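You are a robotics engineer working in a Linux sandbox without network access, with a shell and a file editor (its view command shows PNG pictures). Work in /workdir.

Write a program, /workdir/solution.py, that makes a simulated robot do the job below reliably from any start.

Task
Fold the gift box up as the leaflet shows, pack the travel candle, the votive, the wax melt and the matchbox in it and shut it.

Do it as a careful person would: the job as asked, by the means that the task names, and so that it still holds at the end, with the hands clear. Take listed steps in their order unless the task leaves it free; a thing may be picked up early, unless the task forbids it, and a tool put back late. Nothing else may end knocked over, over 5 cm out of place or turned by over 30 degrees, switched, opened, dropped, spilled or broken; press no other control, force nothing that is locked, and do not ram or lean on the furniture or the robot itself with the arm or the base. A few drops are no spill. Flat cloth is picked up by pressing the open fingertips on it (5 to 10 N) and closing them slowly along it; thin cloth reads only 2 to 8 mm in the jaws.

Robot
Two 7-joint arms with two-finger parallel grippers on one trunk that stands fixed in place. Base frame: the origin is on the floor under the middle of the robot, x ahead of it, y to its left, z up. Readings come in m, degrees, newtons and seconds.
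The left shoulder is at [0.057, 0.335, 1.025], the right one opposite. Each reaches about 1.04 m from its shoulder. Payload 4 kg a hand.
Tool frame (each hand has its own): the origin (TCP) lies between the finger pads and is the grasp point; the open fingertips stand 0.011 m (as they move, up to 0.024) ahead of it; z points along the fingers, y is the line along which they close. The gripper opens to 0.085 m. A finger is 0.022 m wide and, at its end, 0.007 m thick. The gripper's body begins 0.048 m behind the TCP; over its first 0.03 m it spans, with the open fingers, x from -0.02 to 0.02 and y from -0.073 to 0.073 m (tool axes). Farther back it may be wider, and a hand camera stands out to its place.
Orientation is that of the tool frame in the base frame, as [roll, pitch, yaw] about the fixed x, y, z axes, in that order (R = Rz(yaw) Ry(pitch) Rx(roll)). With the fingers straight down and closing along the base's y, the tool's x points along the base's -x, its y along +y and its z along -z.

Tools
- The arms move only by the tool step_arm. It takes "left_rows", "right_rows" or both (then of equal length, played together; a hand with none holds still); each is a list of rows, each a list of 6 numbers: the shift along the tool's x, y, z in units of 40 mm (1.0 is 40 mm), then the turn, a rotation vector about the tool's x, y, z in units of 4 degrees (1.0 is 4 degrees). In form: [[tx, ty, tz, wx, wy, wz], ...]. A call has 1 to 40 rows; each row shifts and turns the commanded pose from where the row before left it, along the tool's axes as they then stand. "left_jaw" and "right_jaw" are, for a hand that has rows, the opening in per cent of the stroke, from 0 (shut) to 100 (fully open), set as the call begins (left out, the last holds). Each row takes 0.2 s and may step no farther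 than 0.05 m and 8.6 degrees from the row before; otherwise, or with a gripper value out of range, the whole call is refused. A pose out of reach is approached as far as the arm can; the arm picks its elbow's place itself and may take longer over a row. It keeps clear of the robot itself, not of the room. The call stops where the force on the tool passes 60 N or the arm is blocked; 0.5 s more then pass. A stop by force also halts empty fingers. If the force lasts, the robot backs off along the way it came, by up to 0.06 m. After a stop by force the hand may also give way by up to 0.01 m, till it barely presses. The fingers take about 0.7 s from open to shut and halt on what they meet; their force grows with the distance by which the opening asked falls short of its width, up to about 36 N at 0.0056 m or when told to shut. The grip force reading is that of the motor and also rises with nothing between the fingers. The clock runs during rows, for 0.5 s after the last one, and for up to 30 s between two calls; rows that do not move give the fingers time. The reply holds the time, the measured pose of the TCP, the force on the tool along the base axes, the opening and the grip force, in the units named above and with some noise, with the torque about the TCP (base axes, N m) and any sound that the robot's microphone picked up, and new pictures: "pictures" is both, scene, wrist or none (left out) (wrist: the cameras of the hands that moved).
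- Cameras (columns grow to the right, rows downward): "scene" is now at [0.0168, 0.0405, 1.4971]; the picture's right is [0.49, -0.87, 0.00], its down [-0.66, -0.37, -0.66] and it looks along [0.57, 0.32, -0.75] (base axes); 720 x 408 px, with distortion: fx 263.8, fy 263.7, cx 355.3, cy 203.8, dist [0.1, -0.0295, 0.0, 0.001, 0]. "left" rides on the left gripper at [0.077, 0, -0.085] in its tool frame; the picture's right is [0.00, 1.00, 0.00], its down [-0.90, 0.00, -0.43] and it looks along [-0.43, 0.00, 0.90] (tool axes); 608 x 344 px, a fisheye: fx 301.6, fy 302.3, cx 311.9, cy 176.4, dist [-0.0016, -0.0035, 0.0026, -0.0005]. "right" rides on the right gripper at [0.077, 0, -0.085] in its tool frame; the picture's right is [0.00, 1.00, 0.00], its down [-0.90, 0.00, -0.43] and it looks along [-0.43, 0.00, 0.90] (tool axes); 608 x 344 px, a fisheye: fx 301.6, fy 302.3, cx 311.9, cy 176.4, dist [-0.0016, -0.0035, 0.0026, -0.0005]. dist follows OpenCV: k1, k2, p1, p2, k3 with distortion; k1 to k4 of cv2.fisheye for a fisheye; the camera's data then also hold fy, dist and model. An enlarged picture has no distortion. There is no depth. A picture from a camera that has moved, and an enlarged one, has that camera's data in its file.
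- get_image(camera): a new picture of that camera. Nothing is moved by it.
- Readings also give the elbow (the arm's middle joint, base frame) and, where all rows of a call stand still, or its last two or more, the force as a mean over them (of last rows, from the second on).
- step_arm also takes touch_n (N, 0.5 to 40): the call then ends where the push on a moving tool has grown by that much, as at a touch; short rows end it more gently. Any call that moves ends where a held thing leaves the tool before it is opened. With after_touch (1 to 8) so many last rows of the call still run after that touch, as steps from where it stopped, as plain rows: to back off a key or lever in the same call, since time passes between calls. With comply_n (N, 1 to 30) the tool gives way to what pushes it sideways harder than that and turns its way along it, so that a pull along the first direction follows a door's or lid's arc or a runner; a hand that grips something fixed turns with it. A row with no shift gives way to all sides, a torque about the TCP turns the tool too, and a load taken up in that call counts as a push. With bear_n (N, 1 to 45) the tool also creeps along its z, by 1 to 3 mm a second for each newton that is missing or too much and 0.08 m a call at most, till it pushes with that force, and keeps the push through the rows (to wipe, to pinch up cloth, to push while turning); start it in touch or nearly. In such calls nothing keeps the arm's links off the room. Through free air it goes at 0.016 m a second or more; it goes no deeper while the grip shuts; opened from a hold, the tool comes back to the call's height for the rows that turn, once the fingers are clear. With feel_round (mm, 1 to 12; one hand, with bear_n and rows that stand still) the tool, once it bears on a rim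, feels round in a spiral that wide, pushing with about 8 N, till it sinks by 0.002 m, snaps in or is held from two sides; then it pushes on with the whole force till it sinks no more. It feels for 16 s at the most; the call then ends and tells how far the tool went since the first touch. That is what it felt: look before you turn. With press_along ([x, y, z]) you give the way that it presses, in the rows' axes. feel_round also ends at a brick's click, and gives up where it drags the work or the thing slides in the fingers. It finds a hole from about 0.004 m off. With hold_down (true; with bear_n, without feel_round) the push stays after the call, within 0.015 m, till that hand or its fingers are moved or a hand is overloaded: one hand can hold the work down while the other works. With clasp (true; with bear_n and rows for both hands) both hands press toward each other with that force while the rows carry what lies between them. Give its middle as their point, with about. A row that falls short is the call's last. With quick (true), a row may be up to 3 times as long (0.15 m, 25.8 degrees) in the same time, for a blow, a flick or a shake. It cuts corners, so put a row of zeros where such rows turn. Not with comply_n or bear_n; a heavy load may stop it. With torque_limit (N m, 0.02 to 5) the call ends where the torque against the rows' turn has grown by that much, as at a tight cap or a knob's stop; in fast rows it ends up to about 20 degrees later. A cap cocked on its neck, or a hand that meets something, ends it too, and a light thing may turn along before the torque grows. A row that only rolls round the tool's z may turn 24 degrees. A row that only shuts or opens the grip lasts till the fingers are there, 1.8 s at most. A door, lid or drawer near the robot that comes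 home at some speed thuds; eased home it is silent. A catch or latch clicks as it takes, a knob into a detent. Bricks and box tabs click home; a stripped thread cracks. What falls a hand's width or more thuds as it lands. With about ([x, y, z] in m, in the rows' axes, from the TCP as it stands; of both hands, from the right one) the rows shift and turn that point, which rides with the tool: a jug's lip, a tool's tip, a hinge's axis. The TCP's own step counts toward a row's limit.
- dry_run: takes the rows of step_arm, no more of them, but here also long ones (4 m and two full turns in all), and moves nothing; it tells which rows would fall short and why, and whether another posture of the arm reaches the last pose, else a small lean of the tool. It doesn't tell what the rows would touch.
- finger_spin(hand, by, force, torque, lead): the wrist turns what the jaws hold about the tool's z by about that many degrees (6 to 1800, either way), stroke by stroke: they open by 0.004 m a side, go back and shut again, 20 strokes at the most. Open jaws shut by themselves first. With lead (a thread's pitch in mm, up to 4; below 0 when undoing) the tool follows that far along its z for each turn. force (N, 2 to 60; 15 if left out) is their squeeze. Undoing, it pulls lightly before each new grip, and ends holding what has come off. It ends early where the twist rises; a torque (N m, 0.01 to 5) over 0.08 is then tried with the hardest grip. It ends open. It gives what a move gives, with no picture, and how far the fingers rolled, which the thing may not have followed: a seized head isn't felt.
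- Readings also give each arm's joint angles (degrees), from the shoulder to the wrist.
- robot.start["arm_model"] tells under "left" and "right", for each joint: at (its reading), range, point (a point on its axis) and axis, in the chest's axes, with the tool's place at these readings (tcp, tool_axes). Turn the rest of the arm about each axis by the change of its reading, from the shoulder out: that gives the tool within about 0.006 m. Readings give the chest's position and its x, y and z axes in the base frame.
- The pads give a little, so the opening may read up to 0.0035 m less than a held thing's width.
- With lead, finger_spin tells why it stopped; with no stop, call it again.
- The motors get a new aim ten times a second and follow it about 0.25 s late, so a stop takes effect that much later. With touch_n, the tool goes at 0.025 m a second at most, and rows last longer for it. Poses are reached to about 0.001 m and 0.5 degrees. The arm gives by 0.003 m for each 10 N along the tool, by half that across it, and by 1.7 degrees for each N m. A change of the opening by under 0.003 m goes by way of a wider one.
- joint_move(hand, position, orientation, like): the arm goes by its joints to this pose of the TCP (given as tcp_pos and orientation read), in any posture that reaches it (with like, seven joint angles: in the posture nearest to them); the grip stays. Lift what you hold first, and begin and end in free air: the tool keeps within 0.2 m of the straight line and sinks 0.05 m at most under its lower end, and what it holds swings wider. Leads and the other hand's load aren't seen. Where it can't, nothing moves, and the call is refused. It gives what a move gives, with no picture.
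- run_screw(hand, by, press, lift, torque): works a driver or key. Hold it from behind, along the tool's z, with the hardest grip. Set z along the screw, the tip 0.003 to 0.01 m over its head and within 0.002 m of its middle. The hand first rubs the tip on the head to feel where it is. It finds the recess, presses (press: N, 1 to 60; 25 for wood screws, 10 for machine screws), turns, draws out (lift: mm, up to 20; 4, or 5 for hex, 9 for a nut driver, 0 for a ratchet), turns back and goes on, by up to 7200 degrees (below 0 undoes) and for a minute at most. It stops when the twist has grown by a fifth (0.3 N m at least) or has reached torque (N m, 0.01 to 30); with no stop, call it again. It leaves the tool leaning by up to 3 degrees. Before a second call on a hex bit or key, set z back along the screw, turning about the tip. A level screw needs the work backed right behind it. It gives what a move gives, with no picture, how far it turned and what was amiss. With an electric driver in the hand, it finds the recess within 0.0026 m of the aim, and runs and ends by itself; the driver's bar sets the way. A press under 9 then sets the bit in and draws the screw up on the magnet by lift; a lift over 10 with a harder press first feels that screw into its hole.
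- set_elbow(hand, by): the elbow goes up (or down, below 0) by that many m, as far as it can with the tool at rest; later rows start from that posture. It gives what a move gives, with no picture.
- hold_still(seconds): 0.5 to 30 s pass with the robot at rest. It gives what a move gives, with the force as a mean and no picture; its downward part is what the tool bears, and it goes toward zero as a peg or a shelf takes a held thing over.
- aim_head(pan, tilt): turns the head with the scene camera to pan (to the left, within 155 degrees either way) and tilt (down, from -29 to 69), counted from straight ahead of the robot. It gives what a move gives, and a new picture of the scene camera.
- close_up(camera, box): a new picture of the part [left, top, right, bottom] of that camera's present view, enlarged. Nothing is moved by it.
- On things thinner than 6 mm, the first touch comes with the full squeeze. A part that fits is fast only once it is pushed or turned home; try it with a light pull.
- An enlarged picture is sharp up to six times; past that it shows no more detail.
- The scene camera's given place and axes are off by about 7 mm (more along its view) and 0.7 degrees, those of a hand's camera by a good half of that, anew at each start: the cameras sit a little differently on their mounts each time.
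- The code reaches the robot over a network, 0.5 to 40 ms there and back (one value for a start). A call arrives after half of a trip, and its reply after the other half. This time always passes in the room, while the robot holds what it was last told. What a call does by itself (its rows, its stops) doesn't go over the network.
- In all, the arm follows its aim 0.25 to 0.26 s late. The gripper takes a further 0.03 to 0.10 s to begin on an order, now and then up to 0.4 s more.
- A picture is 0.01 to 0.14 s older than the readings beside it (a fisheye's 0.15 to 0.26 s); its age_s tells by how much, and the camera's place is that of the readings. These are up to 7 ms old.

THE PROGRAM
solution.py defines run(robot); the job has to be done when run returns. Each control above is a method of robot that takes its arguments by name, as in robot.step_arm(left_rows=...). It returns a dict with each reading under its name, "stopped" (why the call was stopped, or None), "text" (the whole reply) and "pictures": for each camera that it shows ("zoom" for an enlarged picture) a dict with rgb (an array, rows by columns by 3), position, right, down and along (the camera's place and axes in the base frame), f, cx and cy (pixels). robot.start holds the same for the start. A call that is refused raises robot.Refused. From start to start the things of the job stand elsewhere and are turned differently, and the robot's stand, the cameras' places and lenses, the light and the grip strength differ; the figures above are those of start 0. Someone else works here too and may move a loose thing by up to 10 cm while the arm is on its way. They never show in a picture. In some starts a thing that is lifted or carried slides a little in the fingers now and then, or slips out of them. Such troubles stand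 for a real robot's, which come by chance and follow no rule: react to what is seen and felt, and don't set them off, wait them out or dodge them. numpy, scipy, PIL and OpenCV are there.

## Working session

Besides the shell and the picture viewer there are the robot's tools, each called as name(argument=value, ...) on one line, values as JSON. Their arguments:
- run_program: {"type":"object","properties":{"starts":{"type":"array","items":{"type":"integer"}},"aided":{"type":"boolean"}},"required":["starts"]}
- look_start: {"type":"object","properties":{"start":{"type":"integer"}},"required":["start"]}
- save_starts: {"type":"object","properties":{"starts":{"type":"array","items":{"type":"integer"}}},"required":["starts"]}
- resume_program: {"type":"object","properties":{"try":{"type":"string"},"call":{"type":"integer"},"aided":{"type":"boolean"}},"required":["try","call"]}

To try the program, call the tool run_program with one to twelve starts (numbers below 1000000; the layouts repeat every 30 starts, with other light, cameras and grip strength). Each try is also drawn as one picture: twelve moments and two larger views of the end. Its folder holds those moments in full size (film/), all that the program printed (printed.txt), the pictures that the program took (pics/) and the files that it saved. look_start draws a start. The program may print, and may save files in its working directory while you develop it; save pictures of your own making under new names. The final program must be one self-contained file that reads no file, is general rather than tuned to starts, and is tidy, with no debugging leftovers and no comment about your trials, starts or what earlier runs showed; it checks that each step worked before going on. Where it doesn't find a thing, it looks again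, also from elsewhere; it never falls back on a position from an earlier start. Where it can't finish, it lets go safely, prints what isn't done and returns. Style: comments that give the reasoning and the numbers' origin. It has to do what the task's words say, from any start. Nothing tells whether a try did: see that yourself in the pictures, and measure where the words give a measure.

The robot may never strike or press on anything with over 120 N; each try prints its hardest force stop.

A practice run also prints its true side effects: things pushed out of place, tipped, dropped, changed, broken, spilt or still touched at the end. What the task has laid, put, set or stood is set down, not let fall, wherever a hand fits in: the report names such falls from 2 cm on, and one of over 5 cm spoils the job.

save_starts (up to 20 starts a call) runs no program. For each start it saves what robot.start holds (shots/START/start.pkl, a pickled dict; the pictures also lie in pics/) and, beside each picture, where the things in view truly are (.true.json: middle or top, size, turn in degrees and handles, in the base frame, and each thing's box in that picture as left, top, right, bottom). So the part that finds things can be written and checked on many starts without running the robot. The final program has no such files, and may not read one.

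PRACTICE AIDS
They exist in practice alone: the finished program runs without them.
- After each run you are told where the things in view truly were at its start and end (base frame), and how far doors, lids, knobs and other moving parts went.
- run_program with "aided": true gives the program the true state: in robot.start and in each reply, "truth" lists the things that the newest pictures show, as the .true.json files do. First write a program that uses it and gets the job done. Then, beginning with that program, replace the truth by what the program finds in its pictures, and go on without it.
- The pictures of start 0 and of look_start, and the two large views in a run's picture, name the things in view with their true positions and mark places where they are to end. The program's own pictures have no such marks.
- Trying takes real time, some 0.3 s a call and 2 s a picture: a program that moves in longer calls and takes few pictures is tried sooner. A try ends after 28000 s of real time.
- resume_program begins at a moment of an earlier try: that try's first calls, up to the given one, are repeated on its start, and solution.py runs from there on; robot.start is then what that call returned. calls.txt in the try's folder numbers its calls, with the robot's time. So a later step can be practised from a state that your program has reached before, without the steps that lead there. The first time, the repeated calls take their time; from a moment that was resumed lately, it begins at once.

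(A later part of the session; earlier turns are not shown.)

View /workdir/pics/m.png

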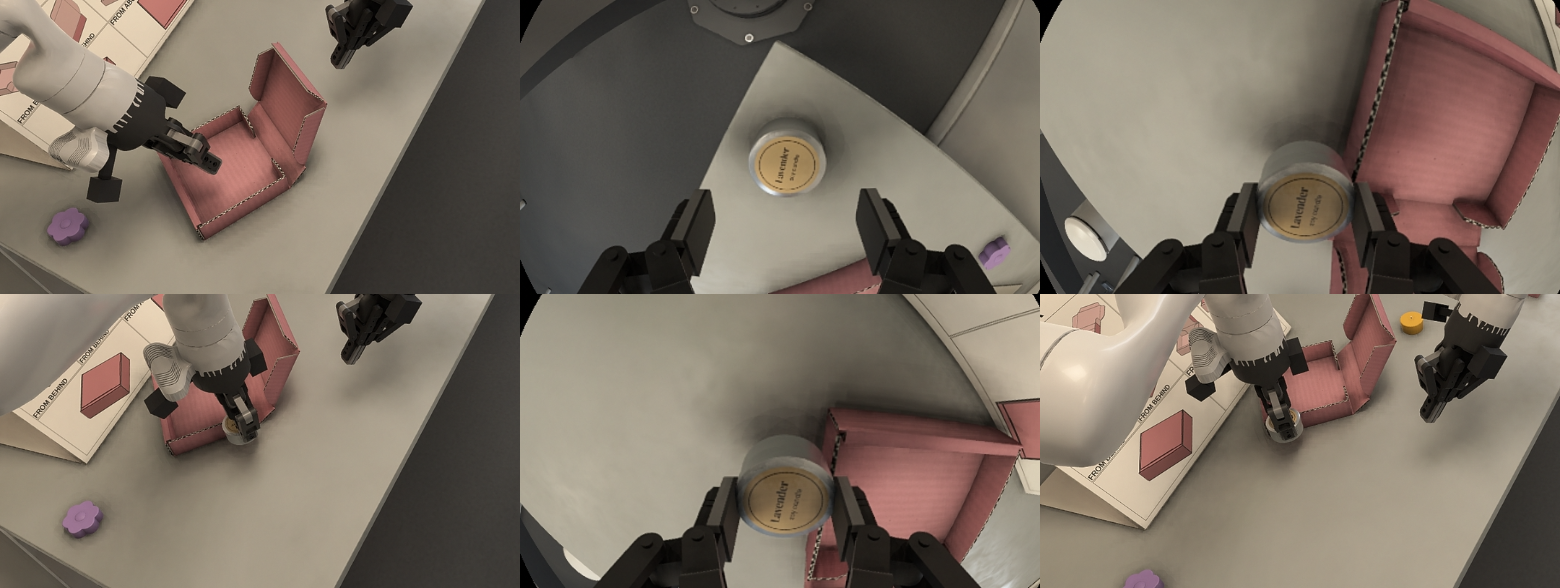

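```bash
cd /workdir; wc -l src/*; cat src/80_*; sed -n 400,425p runs/073_start82/calls.txt | cut -c1-250
```

```text
   147 src/10_geometry.py
    96 src/20_arms.py
   106 src/30_card.py
   317 src/40_vision.py
   321 src/50_motion.py
   473 src/60_folds.py
   165 src/70_sight.py
   379 src/80_handling.py
   133 src/90_job.py
  2137 total
# ---------------------------------------------------------------------------------------------
# Handling the four things
# ---------------------------------------------------------------------------------------------

CARRY = 48.0  # a carried thing's foot clears the walls by 10 mm, and could fall less than 50
GRIP_HEIGHT = 5.0  # the fingertips' height over a gripped thing's foot
# Where each thing goes in the box. Found by search: things and 12.6 mm fingers stay 4.5 mm from the
# walls, the ears and what is packed already, and the things stay clear of the flap and the wings.
SLOTS = {"travel candle": (-28.5, 28), "votive": (33, 31), "wax melt": (-26, -24), "matchbox": (35, -21)}


class Handler:
    """Picks things up and sets them down."""

    def __init__(self, scene):
        self.scene, self.arms = scene, scene.arms

    @staticmethod
    def grasps(thing, tilts):
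        """Stances that close on the thing's width. A lean across that brings far things within reach."""
        cameras = np.arange(0, 360, 15) if thing.round else thing.heading + vec(0, 180)
        poses = []
        for camera, tilt, side in itertools.product(cameras, tilts, (0, 180)):
            low = GRIP_HEIGHT + 0.6 * HALF_WIDTH * np.sin(np.radians(tilt))
            past = toward(camera + side) * (low - 0.6 * thing.height) * np.tan(np.radians(tilt))
            poses.append(stance(thing.foot + past + UP * low, camera, tilt, camera + side))
        return np.array(poses)

    def best_grasp(self, thing, hands=HANDS, tilts=(0,)):
        """The margin, hand and stance of the best grasp; of two good ones, that of the nearer arm."""
        planner = self.scene.planner(self.scene.card.changed({"z": self.scene.card["z"] - 8}), without=thing.name)
        nobody = np.zeros((1, 4))
        found = [(*planner.best_stance(hand, self.grasps(thing, tilts), nobody, self.opening(thing)), hand) for hand in hands]
        margin, pose, hand = max(found, key=lambda f: min(f[0], 8) - np.linalg.norm(f[1][:3] - SHOULDER * MIRROR[f[2]]) / 100)
        return margin, hand, pose

    @staticmethod
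    def opening(thing):
        return min(thing.width + 24, STROKE)

    def holds(self, hand, thing):
        return abs(self.arms.width(hand) - thing.width) < 8

    def pick(self, name, hand, tilts=(0,)):
        """Grip a thing and lift it. Returns it as gripped and the grasp, or None if it has to be planned anew."""
        scene, arms = self.scene, self.arms
        for _ in range(3):
            thing = scene.things[name]
            margin, _, grasp = self.best_grasp(thing, [hand], tilts)
            if margin < -4:
                return None
            scene.planner(scene.card).travel({hand: moved(grasp, UP * 60)}, {hand: self.opening(thing)})
            arms.grip(hand, self.opening(thing), wait=1)
            seen = find_thing(scene.view(hand), name, scene.ground, thing.foot, 130, 1.0)
            if seen is None:
                self.find_again(name, hand)
                continue
            scene.things[name] = seen
            if np.linalg.norm(seen.foot - thing.foot) < 15 and (seen.round or abs(wrap(2 * (seen.heading - thing.heading))) < 30):
                break
        else:
            return None
        grasp = moved(grasp, seen.foot - thing.foot)
        if not seen.round:
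            turned = wrap(2 * (seen.heading - thing.heading)) / 2
            grasp = stances_placed(vec(*seen.foot, turned), moved(grasp, -seen.foot))
        arms.go(hand, [moved(grasp, UP * 45), moved(grasp, UP * (seen.height + 2))], step=20)
        if arms.go(hand, grasp, step=4, touch_n=5) and arms.tip(hand)[2] > grasp[2] + 3:
            arms.lift(hand)
            return None
        # Asking for 8 mm less than the width gives the full squeeze.
        arms.move({hand: stance_of(*arms.aim[hand], seen.width - 8)}, {hand: seen.width - 8}, wait=3)
        grasp = arms.stance(hand)
        arms.shift(hand, UP * CARRY, step=12)
        if self.holds(hand, seen):
            del scene.things[name]
            return seen, grasp
        self.find_again(name, hand)
        return None

    def find_again(self, name, hand):
        """Get the hand out of the way and look for a thing all over the table."""
        planner = self.scene.planner(self.scene.card)
        for each in (hand, other(hand)):
            planner.park(each)
            if self.scene.search_things([name]):
                return
        raise Failed(f"lost sight of the {name}")

    def carry(self, hand, thing, grasp, foot, turned):
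        """Carry the gripped thing to hang over a place, turned by that much; False if it slipped out."""
        goal = stances_placed(vec(*foot, turned), moved(grasp, -thing.foot))
        load = thing.points((0,)) - grasp[:3]
        self.scene.planner(self.scene.card).travel({hand: moved(goal, UP * (CARRY + thing.foot[2] - foot[2]))}, load={hand: load})
        return self.holds(hand, thing)

    def set_down(self, hand, thing, grasp, foot, turned):
        """Lower the thing until it stands, and let go. Returns by how much it came to rest too high."""
        arms = self.arms
        goal = stances_placed(vec(*foot, turned), moved(grasp, -thing.foot))
        arms.go(hand, np.r_[goal[:2], arms.stance(hand)[2], goal[3:]])
        arms.go(hand, moved(goal, -UP * 6), step=4, touch_n=3)
        high = arms.stance(hand)[2] - goal[2]
        if high > 12 and self.holds(hand, thing):
            arms.lift(hand, CARRY - high)
            return high
        arms.move({hand: stance_of(*arms.aim[hand], thing.width + 5)}, {hand: thing.width + 5}, wait=3)
        arms.lift(hand, HOVER)
        return 0.0

    def set_aside(self, name, keep_clear):
        """Move a thing to a bare place, away from some points."""
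        scene = self.scene
        for _ in range(4):
            thing = scene.things[name]
            _, hand, grasp = self.best_grasp(thing, tilts=(0, 15, 30, 42))
            if self.bare_place(thing, hand, grasp, keep_clear) is None:
                hand = other(hand)
            held = self.pick(name, hand, (0, 15, 30, 42))
            if held is None:
                continue
            thing, grasp = held
            foot = self.bare_place(thing, hand, grasp, keep_clear)
            if foot is not None and not self.carry(hand, thing, grasp, foot, 0):
                self.find_again(name, hand)
                continue
            place = thing.foot if foot is None else foot
            self.set_down(hand, thing, grasp, place, 0)
            scene.things[name] = Thing(name, place, thing.heading)
            if foot is not None:
                return
        raise Failed(f"could not move the {name} aside")

    def bare_place(self, thing, hand, grasp, keep_clear):
        """The nearest place for a thing with room for the fingers, in easy reach; None if there is none."""
        places = bare_places(self.scene, keep_clear, [t.foot for t in self.scene.things.values() if t.name != thing.name])
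        cost = np.linalg.norm(places - thing.foot, axis=1) + np.linalg.norm(places - keep_clear.mean(0), axis=1)
        planner = self.scene.planner(self.scene.card.changed({"z": self.scene.card["z"] - 8}), without=thing.name)
        for place in places[np.argsort(cost)][:150]:
            upright = stance(place + UP * GRIP_HEIGHT, grasp[5])
            if all(planner.sweep(hand, [pose], self.opening(thing))[0] > 4 for pose in (moved(grasp, place - thing.foot), upright)):
                return place
        return None

    def packing_stance(self, name):
        """The stance at a thing's slot. The camera points to the box's front, away from the standing lid."""
        return stances_placed(self.scene.card.frame(), stance((*SLOTS[name], THICK + GRIP_HEIGHT), -90))

    def put_in(self, hand, thing, grasp):
        """Set a gripped thing into its slot; False if it slipped out on the way."""
        scene, slot = self.scene, vec(*SLOTS[thing.name], THICK)
        turned = self.packing_stance(thing.name)[5] - grasp[5] - scene.card["yaw"]
        over = None
        for _ in range(6):
            frame = scene.card.frame()
            if over is None or np.linalg.norm(frame[:2] - over[:2]) > 15:
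                over = frame
                if not self.carry(hand, thing, grasp, placed(frame, slot), frame[3] + turned):
                    return False
                self.arms.grip(hand, self.arms.opening[hand], wait=1)
                scene.look([hand, "scene"])
                continue
            if not self.holds(hand, thing):
                return False
            high = self.set_down(hand, thing, grasp, placed(frame, slot), frame[3] + turned)
            if not high:
                scene.packed[thing.name] = Thing(thing.name, placed(frame, slot), frame[3] + 90)
                return True
            # It has met a wall's top, which is higher than any of the things, or else its neighbour.
            slot[:2] += np.sign(slot[:2]) * (vec(-1.5, -3.5) if high > 27.5 else vec(1.5, 3.0))
        raise Failed(f"the {thing.name} does not go into the box")

    def pack(self, name):
        scene = self.scene
        for _ in range(5):
            thing = scene.things[name]
            hands = [hand for hand in HANDS if postures(hand, self.packing_stance(name))[0][0] > -4]
            if not hands:
                raise Failed("no arm reaches into the box")
            margin, hand, _ = self.best_grasp(thing, hands)
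            if margin < 0:
                self.set_aside(name, scene.card.points())
                continue
            held = self.pick(name, hand)
            if held is None:
                continue
            if self.put_in(hand, *held):
                return
            self.find_again(name, hand)
        raise Failed(f"could not pack the {name}")


def bare_places(scene, keep_clear, taken):
    """Places on the table for a thing: 38 mm from its edge, 62 from some points and 90 from other things."""
    ground = scene.ground
    places = ground.grid[::3, ::3][ground.room[::3, ::3] > 38] * (1, 1, 0) + UP * scene.card["z"]
    places = places[cKDTree(keep_clear[:, :2]).query(places[:, :2])[0] > 62]
    return places[(cdist(places, np.reshape(taken, (-1, 3))) > 90).all(1)]


# ---------------------------------------------------------------------------------------------
# Sliding the box to where both arms can work on it
# ---------------------------------------------------------------------------------------------

FLAT_OUTLINE = np.vstack([along_outline(panel[3], 30) for panel in PANELS.values()])
PIVOT = vec(0, 45, 0)  # the blank's middle
FOOTING = np.vstack([PANELS["base"][3], (0, 150, 0)])
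LEAST_MARGIN, GOOD_MARGIN = -4.0, 6.0


def placed_all(frames, points):
    return points @ turn_about(UP, frames[:, 3]).transpose(0, 2, 1) + frames[:, None, :3]


class Stager:
    """Chooses working places and slides the box to them.

    It is slid by a standing side wall. The flat blank can only be drawn along under two fingertips,
    which slip too much to turn it, and is moved no farther than the first fold needs.
    """

    def __init__(self, scene, handler):
        self.scene, self.handler, self.arms = scene, handler, scene.arms
        points = scene.ground.points
        self.bare = Planner(self.arms, scene.card["z"], points)
        self.fixed = cKDTree(points[points[:, 2] < scene.ground.level + 5, :2])
        self.refusals = {}

    def walls(self):
        """The middles of the standing side walls, 24 mm up: there the fingers clear what is packed."""
        return [vec(sx * (SIDE_HINGE + 4), 0, 24) for sx, name in SIDE_NAME.items() if self.scene.card[f"{name} side"] > 55]

    def supported(self, frames):
        """Whether the base and the lid's middle lie on the table, and the blank is 22 mm from the fixed things."""
        ground = self.scene.ground
        gaps = self.fixed.query(placed_all(frames, FLAT_OUTLINE)[..., :2], distance_upper_bound=50)[0].min(1)
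        return (ground.at(ground.room, placed_all(frames, FOOTING)).min(1) >= 15) & (gaps >= 22)

    def margin(self, frame, fold):
        ground = self.scene.ground
        if ground.at(ground.room, placed(frame, fold.low_points())).min(initial=99) < 15:
            return HOPELESS
        return fold.plan(self.bare, frame)[0]

    def serves(self, frame, folds, needed):
        """Whether all the folds have that margin at a frame. One that hasn't is tried first next time."""
        for fold in sorted(folds, key=lambda fold: -self.refusals.get(fold, 0)):
            if self.margin(frame, fold) < needed:
                self.refusals[fold] = max(self.refusals.values(), default=0) + 1
                return False
        return True

    def candidates(self):
        """Frames for the blank, the likeliest first."""
        ground, here = self.scene.ground, self.scene.card.frame()
        yaws = range(0, 360, 15) if self.walls() else here[3:]
        frames = np.array([(x, y, here[2], yaw) for x in range(350, 680, 25) for y in range(-450, 451, 25) for yaw in yaws], float)
        frames = frames[ground.at(ground.room, frames) > 70]
        frames = frames[self.supported(frames)]
        if not self.walls():
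            return frames[np.argsort(np.linalg.norm(frames - here, axis=1))]
        # The arms do best with the blank midway between them, its lid pointing 15 degrees ahead of either side.
        middle = frames[:, :3] + toward(frames[:, 3] + 90) * 50
        askew = np.abs(np.abs(wrap(frames[:, 3] + 90)) - 75)
        cost = np.hypot(middle[:, 0] - 480, 0.7 * middle[:, 1]) + np.minimum(2 * askew, 60) + 0.3 * np.abs(wrap(frames[:, 3] - here[3]))
        return frames[np.argsort(cost)]

    def slides(self, goal):
        """Ways of frames from here to the goal that keep the blank on the table and off the fixed things."""
        ground, here = self.scene.ground, self.scene.card.frame()
        start, end = (placed(frame, PIVOT) for frame in (here, goal))
        turned = wrap(goal[3] - here[3])
        random = np.random.default_rng(0)
        for trial in range(40):
            aside = np.r_[random.normal(0, 45, 2), 0] * (trial > 2)
            shares = ((0, 1), (0, 0), (1, 1))[trial] if trial < 3 else np.sort(random.uniform(-0.2, 1.2, 2)).clip(0, 1)
            ends = [start + share * (end - start) + aside for share in shares]
            way = sampled([stance(start, 0), stance(ends[0], 0), stance(ends[1], turned), stance(end, turned)], 15, 5)
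            yaws = here[3] + way[:, 5]
            frames = np.c_[way[:, :3] - turn_about(UP, yaws) @ PIVOT, yaws]
            edges = placed_all(frames, FLAT_OUTLINE)
            gaps = self.fixed.query(edges[..., :2], distance_upper_bound=50)[0].min(1)
            gone = np.linalg.norm(way[:, :3] - start, axis=1)
            room = ground.at(ground.room, way)
            # The blank may start in touch with something, but must then draw away from it.
            if (gaps >= np.minimum(gaps[0] - 3 + 0.3 * gone, 18)).all() and room.min() > min(50, room[0] - 5):
                yield frames, edges.reshape(-1, 3)

    def in_the_way(self, swept, working):
        """The things to move: those that the card would meet, and those where the fingers have to work."""
        return [name for name, thing in self.scene.things.items()
                if np.linalg.norm((swept - thing.foot)[:, :2], axis=1).min() < thing.radius + 12
                or np.linalg.norm((working - thing.foot)[:, :2], axis=1).min() < thing.radius + 28]

    def driver(self, frames):
        """The margin, hand and stances that can slide the box along a way."""
        grips = itertools.product(self.walls(), (90, -90)) if self.walls() else itertools.product([UP * THICK], range(0, 360, 90))
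        ways = [np.c_[placed_all(frames, point[None])[:, 0], np.zeros((len(frames), 2)), frames[:, 3] + side] for point, side in grips]
        options = [(self.bare.sweep(hand, way[np.r_[:len(way):4, -1]], self.opening())[0], hand, way) for hand in HANDS for way in ways]
        return max(options, key=lambda option: option[0] + min(postures(option[1], option[2][[0, -1]])[0].min(), 40) / 100)

    def opening(self):
        return 22.0 if self.walls() else STROKE

    def slide_to(self, goal):
        """The hand and stances of a slide, the points swept and the few things in its way; None if there is none."""
        slides = [(way, swept, self.in_the_way(swept, placed(goal, FLAT_OUTLINE))) for way, swept in self.slides(goal)]
        for way, swept, moves in sorted(slides, key=lambda slide: len(slide[2]) + len(slide[0]) / 100)[:3]:
            reach, hand, poses = self.driver(way)
            places = bare_places(self.scene, swept, [t.foot for name, t in self.scene.things.items() if name not in moves])
            if reach > LEAST_MARGIN and len(places) >= 25 * len(moves):
                return hand, poses, swept, moves
        return None

    def working_place(self, folds):
        """The frame that serves the longest run of folds from the first on."""
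        here = self.scene.card.frame()
        frames, folds = self.candidates()[:500], folds if self.walls() else folds[:1]
        for needed in (GOOD_MARGIN, 2, LEAST_MARGIN):
            best, count = None, 0
            for frame in [here] * bool(self.supported(here[None])[0]) + list(frames):
                if self.serves(frame, folds[:count + 1], needed) and (frame is here or self.slide_to(frame)):
                    best, count = frame, count + 1
                    while count < len(folds) and self.serves(frame, [folds[count]], needed):
                        count += 1
                    if count == len(folds):
                        break
            if count:
                return best
        raise Failed("found no place where both arms can work on the box")

    def slide(self, goal):
        scene, arms = self.scene, self.arms
        hand, way, swept, moves = self.slide_to(goal)
        before = scene.card.frame()
        for name in moves:
            self.handler.set_aside(name, np.vstack([swept, scene.card.points()]))
        planner = scene.planner(scene.card)
        park = planner.parking_stance(other(hand), postures(hand, way[::3])[1])
        planner.travel({hand: moved(way[0], UP * HOVER), other(hand): park}, {hand: self.opening()})
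        scene.look([hand, "scene"])
        now = scene.card.frame()
        start = stances_placed(vec(*now[:3], now[3] - before[3]), moved(way[0], -before[:3]))
        if np.linalg.norm(start - way[0]) > 15 or self.in_the_way(swept, swept[:1]):
            return
        way = way + np.linspace(1, 0, len(way))[:, None] * (start - way[0])
        arms.go(hand, [moved(start, UP * 40), moved(start, UP * 18)], step=20)
        if self.walls():
            if not arms.go(hand, start, step=4, touch_n=3):
                arms.go(hand, start, 0, wait=3)
                arms.go(hand, way, step=25, wait=1)
                arms.go(hand, way[-1], self.opening(), wait=2)
        else:
            arms.touch(hand, -UP * 26)
            arms.bear(hand, -UP, 8, wait=3)
            # The card follows by about five sixths.
            way[:, :3] = arms.stance(hand)[:3] + 1.2 * (way[:, :3] - start[:3])
            arms.go(hand, way, step=10, bear_n=8)
        arms.lift(hand, HOVER + 40)
        scene.card = scene.card.changed({"x": goal[0], "y": goal[1], "yaw": goal[3]})
        scene.card = scene.refound([scene.close_up(goal[:3], 400)])
        scene.look([hand, "scene"])

    def stage(self, folds):
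        """See to it that the first of these folds can be done. A slide serves as many of them as it can."""
        scene, goal = self.scene, None
        for _ in range(7):
            here = scene.card.frame()
            arrived = goal is not None and np.linalg.norm(placed(here, FLAT_OUTLINE) - placed(goal, FLAT_OUTLINE), axis=1).max() < 12
            if arrived or self.serves(here, folds[:1], 0):
                working = placed(here, folds[0].low_points(45))
                for name in self.in_the_way(scene.card.points(), working):
                    self.handler.set_aside(name, np.vstack([scene.card.points(), placed(here, FLAT_OUTLINE), working]))
                return
            if goal is None or not self.walls() or self.slide_to(goal) is None:
                goal = self.working_place(folds)
            if (goal != here).any():
                self.slide(goal)
        raise Failed("could not slide the box to a working place")
400 701.9 s get_image
401 702.0 s close_up
402 711.6 s step_arm
403 713.8 s step_arm
404 715.6 s set_elbow
405 716.6 s step_arm
406 716.6 s get_image
407 717.6 s step_arm
408 719.5 s step_arm
409 721.3 s step_arm
410 722.6 s step_arm
411 731.2 s step_arm
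412 732.3 s step_arm
413 734.3 s set_elbow
414 735.2 s step_arm
415 735.2 s get_image
416 735.3 s close_up
417 737.7 s step_arm
418 738.7 s step_arm
419 738.7 s get_image
420 738.8 s close_up
421 748.4 s step_arm
422 749.9 s step_arm
423 751.5 s step_arm
424 752.6 s step_arm
```

```bash
cd /workdir; cat src/50_*
```

```text
# ---------------------------------------------------------------------------------------------
# Moving the arms
# ---------------------------------------------------------------------------------------------

STROKE = 85.0
ROW_SHIFT, ROW_TURN, ROWS_PER_CALL = 40.0, 4.0, 40  # step_arm's units and its longest call
# A row may go 50 mm and 8.6 degrees; a leaning hand's rows come out up to a sixth over their stances'.
FAST_STEP, FAST_TURN = 42.0, 7.2
AMPLE, HOPELESS = 16.0, -100.0  # margins beyond which more, or less, makes no difference


class Arms:
    """Sends ways of stances to the robot and keeps track of the poses that it aims at."""

    def __init__(self, robot):
        self.robot = robot
        self.reading = robot.start
        self.opening = {hand: min(self.width(hand), STROKE) for hand in HANDS}
        self.aim = {hand: self.measured(hand) for hand in HANDS}

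    def measured(self, hand):
        axes = Rotation.from_euler("xyz", self.reading[f"{hand}_orientation"], degrees=True).as_matrix()
        return vec(*self.reading[f"{hand}_tcp_pos"]) * 1000, axes

    def width(self, hand):
        return self.reading[f"{hand}_gripper_width"] * 1000

    def force(self, hand):
        return vec(*self.reading.get(f"{hand}_mean force", self.reading[f"{hand}_wrist_force"]))

    def joints(self, hand):
        return vec(*self.reading[f"{hand}_joint angles"])

    def elbow(self, hand):
        return vec(*self.reading[f"{hand}_elbow"]) * 1000

    def tip(self, hand):
        tcp, axes = self.measured(hand)
        return tcp + axes[:, 2] * tip_length(self.width(hand))

    def spheres(self, hand):
        tcp, axes = self.measured(hand)
        return arm_spheres(hand, tcp[None], axes[None], self.width(hand), self.elbow(hand)[None])[0]

    def stance(self, hand, opening=None):
        pose = stance_of(*self.aim[hand], self.opening[hand] if opening is None else opening)
        return unwound(hand, pose, self.joints(hand)[6])

    def resync(self, *hands):
        """Aim where the hands are. In free air this drops the offset that a push has left behind."""
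        for hand in hands:
            self.aim[hand] = self.measured(hand)

    def move(self, ways, openings=None, step=30.0, wait=0, **options):
        """Play a list of stances for each hand given; True if a touch ended it early."""
        self.opening.update(openings or {})
        tracks = {}
        for hand, way in ways.items():
            way = np.vstack([self.stance(hand), way])
            way[1:, 5] += wrap(way[1, 5] - way[0, 5]) - (way[1, 5] - way[0, 5])
            tracks[hand] = subdivided(way, step_counts(way, step, FAST_TURN))
        count = max(map(len, tracks.values())) + wait
        tracks = {hand: track[np.minimum(np.arange(count), len(track) - 1)] for hand, track in tracks.items()}
        arguments = {f"{hand}_jaw": 100 * width / STROKE for hand, width in (openings or {}).items()}
        for first in range(0, count, ROWS_PER_CALL):
            for hand, track in tracks.items():
                tcp, axes = tool_pose(track[first:first + ROWS_PER_CALL], self.opening[hand])
                back = np.concatenate([self.aim[hand][1][None], axes[:-1]]).transpose(0, 2, 1)
                shifts = (back @ np.diff(np.vstack([self.aim[hand][0], tcp]), axis=0)[:, :, None])[:, :, 0]
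                turns = Rotation.from_matrix(back @ axes).as_rotvec(degrees=True)
                arguments[f"{hand}_rows"] = np.hstack([shifts / ROW_SHIFT, turns / ROW_TURN]).round(6).tolist()
                self.aim[hand] = (tcp[-1], axes[-1])
            self.reading = self.robot.step_arm(**arguments, **options)
            stopped = self.reading["stopped"] or ""
            if stopped or "out of reach" in self.reading["text"]:
                self.resync(*ways)
                if "touch_n" in options and "changed" in stopped:
                    return True
                if "held thing left" not in stopped:
                    raise Blocked(stopped or "a pose was out of reach")
                # Card that was only pressed counts as held too. The way is clear either way, and
                # whoever carries a thing checks the grip at its end.
                row = min(first + int(re.search(r"row (\d+)", stopped).group(1)), count - 1)
                return self.move({hand: track[row:] for hand, track in tracks.items()}, step=step + 3, **options)
            if "bear_n" in options:  # a bearing tool creeps by itself, so only its reading tells where it is
                self.aim.update({hand: (self.measured(hand)[0], self.aim[hand][1]) for hand in ways})
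        return False

    def go(self, hand, way, opening=None, **options):
        return self.move({hand: way}, None if opening is None else {hand: opening}, **options)

    def shift(self, hand, by, opening=None, **options):
        return self.go(hand, moved(self.stance(hand, opening), by), opening, **options)

    def grip(self, hand, opening, wait=3):
        self.shift(hand, 0 * UP, opening, wait=wait)

    def touch(self, hand, by, force=3):
        """Go slowly until something is felt; False if nothing was."""
        return self.shift(hand, by, step=2, touch_n=force)

    def bear(self, hand, direction, force, by=0 * UP, **options):
        """Push that hard in a direction of the base frame."""
        along = (direction @ self.aim[hand][1]).tolist()
        self.shift(hand, by, bear_n=force, press_along=along, **options)

    def press(self, hand, force, **options):
        """Push straight down. A loaded arm swings out from its shoulder, so the tool is sent inward too."""
        along = 0.34 * toward(azimuth(SHOULDER * MIRROR[hand] - self.tip(hand))) - UP
        self.bear(hand, along / np.linalg.norm(along), force / np.linalg.norm(along), **options)

    def lift(self, hand, by=55):
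        """Go up by that much. After a push the first part of the way only unloads the arm, so it may take two goes."""
        height = self.tip(hand)[2] + by
        for _ in range(2):
            if self.tip(hand)[2] < height - 6:
                self.shift(hand, UP * (height - self.tip(hand)[2]), step=20)
                self.resync(hand)

    def level_elbow(self, hand, tolerance=90):
        """Bring the elbow back up if it has swung away from where the plans expect it."""
        tcp, axes = self.measured(hand)
        expected = joint_angles(hand, tcp[None], axes[None])[1][0]
        if np.linalg.norm(expected - self.elbow(hand)) > tolerance:
            self.reading = self.robot.set_elbow(hand=hand, by=0.3)
            self.resync(hand)

    def take_planned_posture(self, hand):
        """Go by the joints to the posture that the plans expect. The robot counts the first joint the other way."""
        tcp, axes = self.measured(hand)
        like = joint_angles(hand, tcp[None], axes[None])[0][0] * (-1, 1, 1, 1, 1, 1, 1)
        self.reading = self.robot.joint_move(hand=hand, position=(tcp / 1000).tolist(), like=like.tolist(),
                                             orientation=list(self.reading[f"{hand}_orientation"]))
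        self.resync(hand)


def way_through(poses, is_clear):
    """A way from the first stance to the second by any of the others. Legs are tested only when needed."""
    rows = np.maximum(cdist(poses[:, :3], poses[:, :3]) / FAST_STEP, cdist(poses[:, 3:], poses[:, 3:]) / FAST_TURN)
    cost = rows ** 2 + 0.1  # short legs between clear stances are the likeliest to be clear
    passed = set()
    for _ in range(150):
        before, path = dijkstra(cost, indices=1, return_predecessors=True)[1], [0]
        while path[-1] > 1 or len(path) == 1:
            path.append(before[path[-1]])
        if path[-1] != 1:
            return None
        for leg in set(zip(path, path[1:])) - passed:
            if is_clear(poses[list(leg)]):
                passed.add(leg)
            else:
                cost[leg] = cost[leg[::-1]] = np.inf
        if passed.issuperset(zip(path, path[1:])):
            way = [0]
            while way[-1] != 1:
                way.append(next(i for i in path[::-1] if (way[-1], i) in passed or is_clear(poses[[way[-1], i]])))
            return poses[way]
    return None


class Planner:
    """Finds postures and ways that keep the arms off each other and off what is on the table."""

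    def __init__(self, arms, table, points):
        self.arms, self.table = arms, table
        self.points = points
        self.tree = cKDTree(points)

    def including(self, *points):
        return Planner(self.arms, self.table, np.vstack([self.points, *points]))

    def room_gap(self, spheres):
        bulk = spheres[..., FINGER_SPHERES:, :]
        return np.minimum(point_gap(spheres, self.tree), (bulk[..., 2] - bulk[..., 3]).min(-1) - self.table)

    def clearance_test(self, hand, ends, opening, others, load):
        """A test for stances: are they in reach and 10 mm from everything, or near an end of the way that isn't?"""
        def margins(poses):
            spare, spheres, joints = postures(hand, poses, opening)
            gaps = [spare + 16, joints[:, 5] - 14, self.room_gap(spheres), sphere_gap(spheres, others) - 8]
            if load is not None:
                gaps.append(self.tree.query(poses[:, None, :3] + load, distance_upper_bound=60)[0].min(1) + 6)
            return np.array(gaps)

        def test(poses):
            needed = (at_ends[:, None] + 0.15 * cdist(poses[:, :3], ends[:, :3])).min(2)
            return (margins(poses) >= np.minimum(needed, 12) - 2).all(0)

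        at_ends = margins(ends)
        return test

    def route(self, hand, start, goal, opening, others, load=None):
        """A clear way: straight, over a height, or through seeded random stances. None if there is none."""
        ends = np.array([start, goal])
        test = self.clearance_test(hand, ends, opening, others, load)
        random = np.random.default_rng(0)
        # A load stays low if it can, so that it can't fall far.
        for height in (110, 200, 340) if load is None else (0, 110, 200):
            above = np.array([moved(pose, UP * max(self.table + height - pose[2], 0)) for pose in ends])
            for way in (ends, np.array([start, *above, goal])):
                if test(sampled(way)).all():
                    return way
            if load is not None or height > 300:
                scatter = (130, 130, 0, 25, 25, 40) if load is None else (130, 130, 0, 0, 0, 20)
                poses = start + random.uniform(-0.3, 1.3, (500, 6)).clip(0, 1) * (goal - start)
                poses += random.normal(0, scatter, (500, 6)) * random.uniform(0, 1, (500, 1))
                poses[:, 2] = random.uniform(ends[:, 2].min(), above[:, 2].max(), 500)
                way = way_through(np.vstack([ends, above, poses[test(poses)][:200]]), lambda leg: test(sampled(leg)).all())
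                if way is not None:
                    return way
        return None

    def parking_stance(self, hand, busy):
        """An upright stance on the arm's own side, well above the work and away from some spheres."""
        arms, side = self.arms, MIRROR[hand][1]
        poses = np.array([stance((x, y * side, self.table + z), 0)
                          for z in (220, 320) for x, y in ((400, 470), (280, 480), (340, 620), (200, 740))])
        spare, spheres, _ = postures(hand, poses)
        margins = np.min([4 * spare + 20, self.room_gap(spheres), sphere_gap(spheres, busy) - 40], 0)
        poses = poses[np.argsort(-np.minimum(margins, 40), kind="stable")]
        for pose in poses:
            if self.route(hand, arms.stance(hand), unwound(hand, pose), arms.opening[hand], arms.spheres(other(hand))) is not None:
                return pose
        return poses[0]

    def park(self, hand):
        self.travel({hand: self.parking_stance(hand, self.arms.spheres(other(hand)))})

    def legs(self, order, openings, load):
        """The ways for moves made one after the other, or None if one of them isn't clear."""
        here = {hand: self.arms.stance(hand, openings[hand]) for hand in HANDS}
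        bulk = {hand: self.arms.spheres(hand) for hand in HANDS}
        legs = []
        for hand, goal in order:
            goal = unwound(hand, goal)
            there = postures(hand, goal, openings[hand])[1][0]
            if sphere_gap(there, bulk[other(hand)]) < -5:
                return None
            way = self.route(hand, here[hand], goal, openings[hand], bulk[other(hand)], load.get(hand))
            if way is None:
                return None
            legs.append((hand, way))
            here[hand], bulk[hand] = goal, there
        return legs

    def can_overlap(self, legs, openings):
        """Whether two arms' ways stay apart when they are played together, row for row."""
        tracks = [sampled(way, FAST_STEP, FAST_TURN) for _, way in legs]
        rows = np.arange(max(map(len, tracks)))
        a, b = (postures(hand, track[np.minimum(rows, len(track) - 1)], openings[hand])[1]
                for (hand, _), track in zip(legs, tracks))
        gaps = np.array([sphere_gap(one, two) for one, two in zip(a, b)])
        return gaps.min() >= min(25, gaps[0] - 1, gaps[-1] - 1)

    def orders(self, goals, stay):
        """The orders in which hands can go to their goals: directly, and then with arms stepping aside first."""
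        direct = [list(order) for order in itertools.permutations(goals.items())]
        yield from direct
        busy = {hand: np.vstack([self.arms.spheres(hand), *postures(hand, goals.get(hand, self.arms.stance(hand)))[1]]) for hand in HANDS}
        parks = [(hand, self.parking_stance(hand, busy[other(hand)])) for hand in HANDS if hand not in stay]
        yield from (list(first) + order for count in (1, 2) for first in itertools.permutations(parks, count)
                    for order in direct if first[-1][0] != order[0][0])

    def unflip(self, hand):
        """Turn back a wrist that has passed through its straight position. It swings by up to 200 mm, so it does that high up."""
        arms = self.arms
        here = arms.stance(hand)
        rise = UP * max(self.table + 330 - here[2], 0)
        ways = [[moved(here, rise / 3), moved(here, rise + vec(x, y, 0) * MIRROR[hand])] for x in (0, -80) for y in (0, 100, 200)]
        sweeps = [self.sweep(hand, way) for way in ways]
        arms.go(hand, ways[np.argmax([min(margin, sphere_gap(spheres, arms.spheres(other(hand))).min()) for margin, spheres in sweeps])])
        arms.take_planned_posture(hand)

    def travel(self, goals, openings=None, load=None, stay=()):
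        """Take hands through free air to stances."""
        self.arms.resync(*goals)
        for hand in goals:
            if self.arms.joints(hand)[5] < 0 and not load:
                self.unflip(hand)
        widths = {**self.arms.opening, **(openings or {})}
        legs = next(filter(None, (self.legs(order, widths, load or {}) for order in self.orders(goals, stay))), None)
        if legs is None:
            raise Failed("found no free way for the arms")
        together = len(legs) == 2 and self.can_overlap(legs, widths)
        for group in [legs] if together else [[leg] for leg in legs]:
            ways = {hand: sampled(way, FAST_STEP, FAST_TURN)[1:] for hand, way in group}
            jaws = {hand: width for hand, width in (openings or {}).items() if hand in ways}
            self.arms.move(ways, jaws, step=FAST_STEP + 3, wait=1)
            self.arms.resync(*ways)
            for hand in ways:
                self.arms.level_elbow(hand)

    def sweep(self, hand, way, opening=0.0):
        """The margin of a worker's way, and the spheres that it sweeps.

        A margin counts mm of clearance or half degrees at a joint, whichever are fewer.
        """
        spare, spheres, joints = postures(hand, sampled(way, 35, 25), opening)
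        if spare.min() < -20 or np.abs(np.diff(joints[:, 6])).max(initial=0) > 180:
            return HOPELESS, spheres
        return min(2 * spare.min(), self.room_gap(spheres).min(), AMPLE), spheres

    def best_stance(self, hand, poses, busy, opening=0.0):
        """The margin and the best of some stances beside the spheres of the other arm."""
        spare, spheres, joints = postures(hand, poses, opening)
        # Of equally free stances: the most upright, which slips least, the nearest, and one with a well bent wrist.
        change = wrap(poses[:, 3:] - self.arms.stance(hand)[3:])
        effort = 0.08 * np.linalg.norm(poses[:, 3:5], axis=1) + 0.01 * np.linalg.norm(change, axis=1)
        effort += 0.3 * np.maximum(36 - joints[:, 5], 0)
        margins = np.minimum(2 * spare, AMPLE)
        order = np.argsort(effort - margins)
        best, best_score = order[0], -np.inf
        for part in np.array_split(order, len(order) // 40 + 1):
            if margins[part[0]] - effort[part[0]] <= best_score:
                break
            gaps = np.minimum(self.room_gap(spheres[part]), sphere_gap(spheres[part], busy) - 5)
            margins[part] = np.minimum(margins[part], gaps)
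            pick = part[np.argmax(margins[part] - effort[part])]
            if margins[pick] - effort[pick] > best_score:
                best, best_score = pick, margins[pick] - effort[pick]
        return margins[best], poses[best]
```

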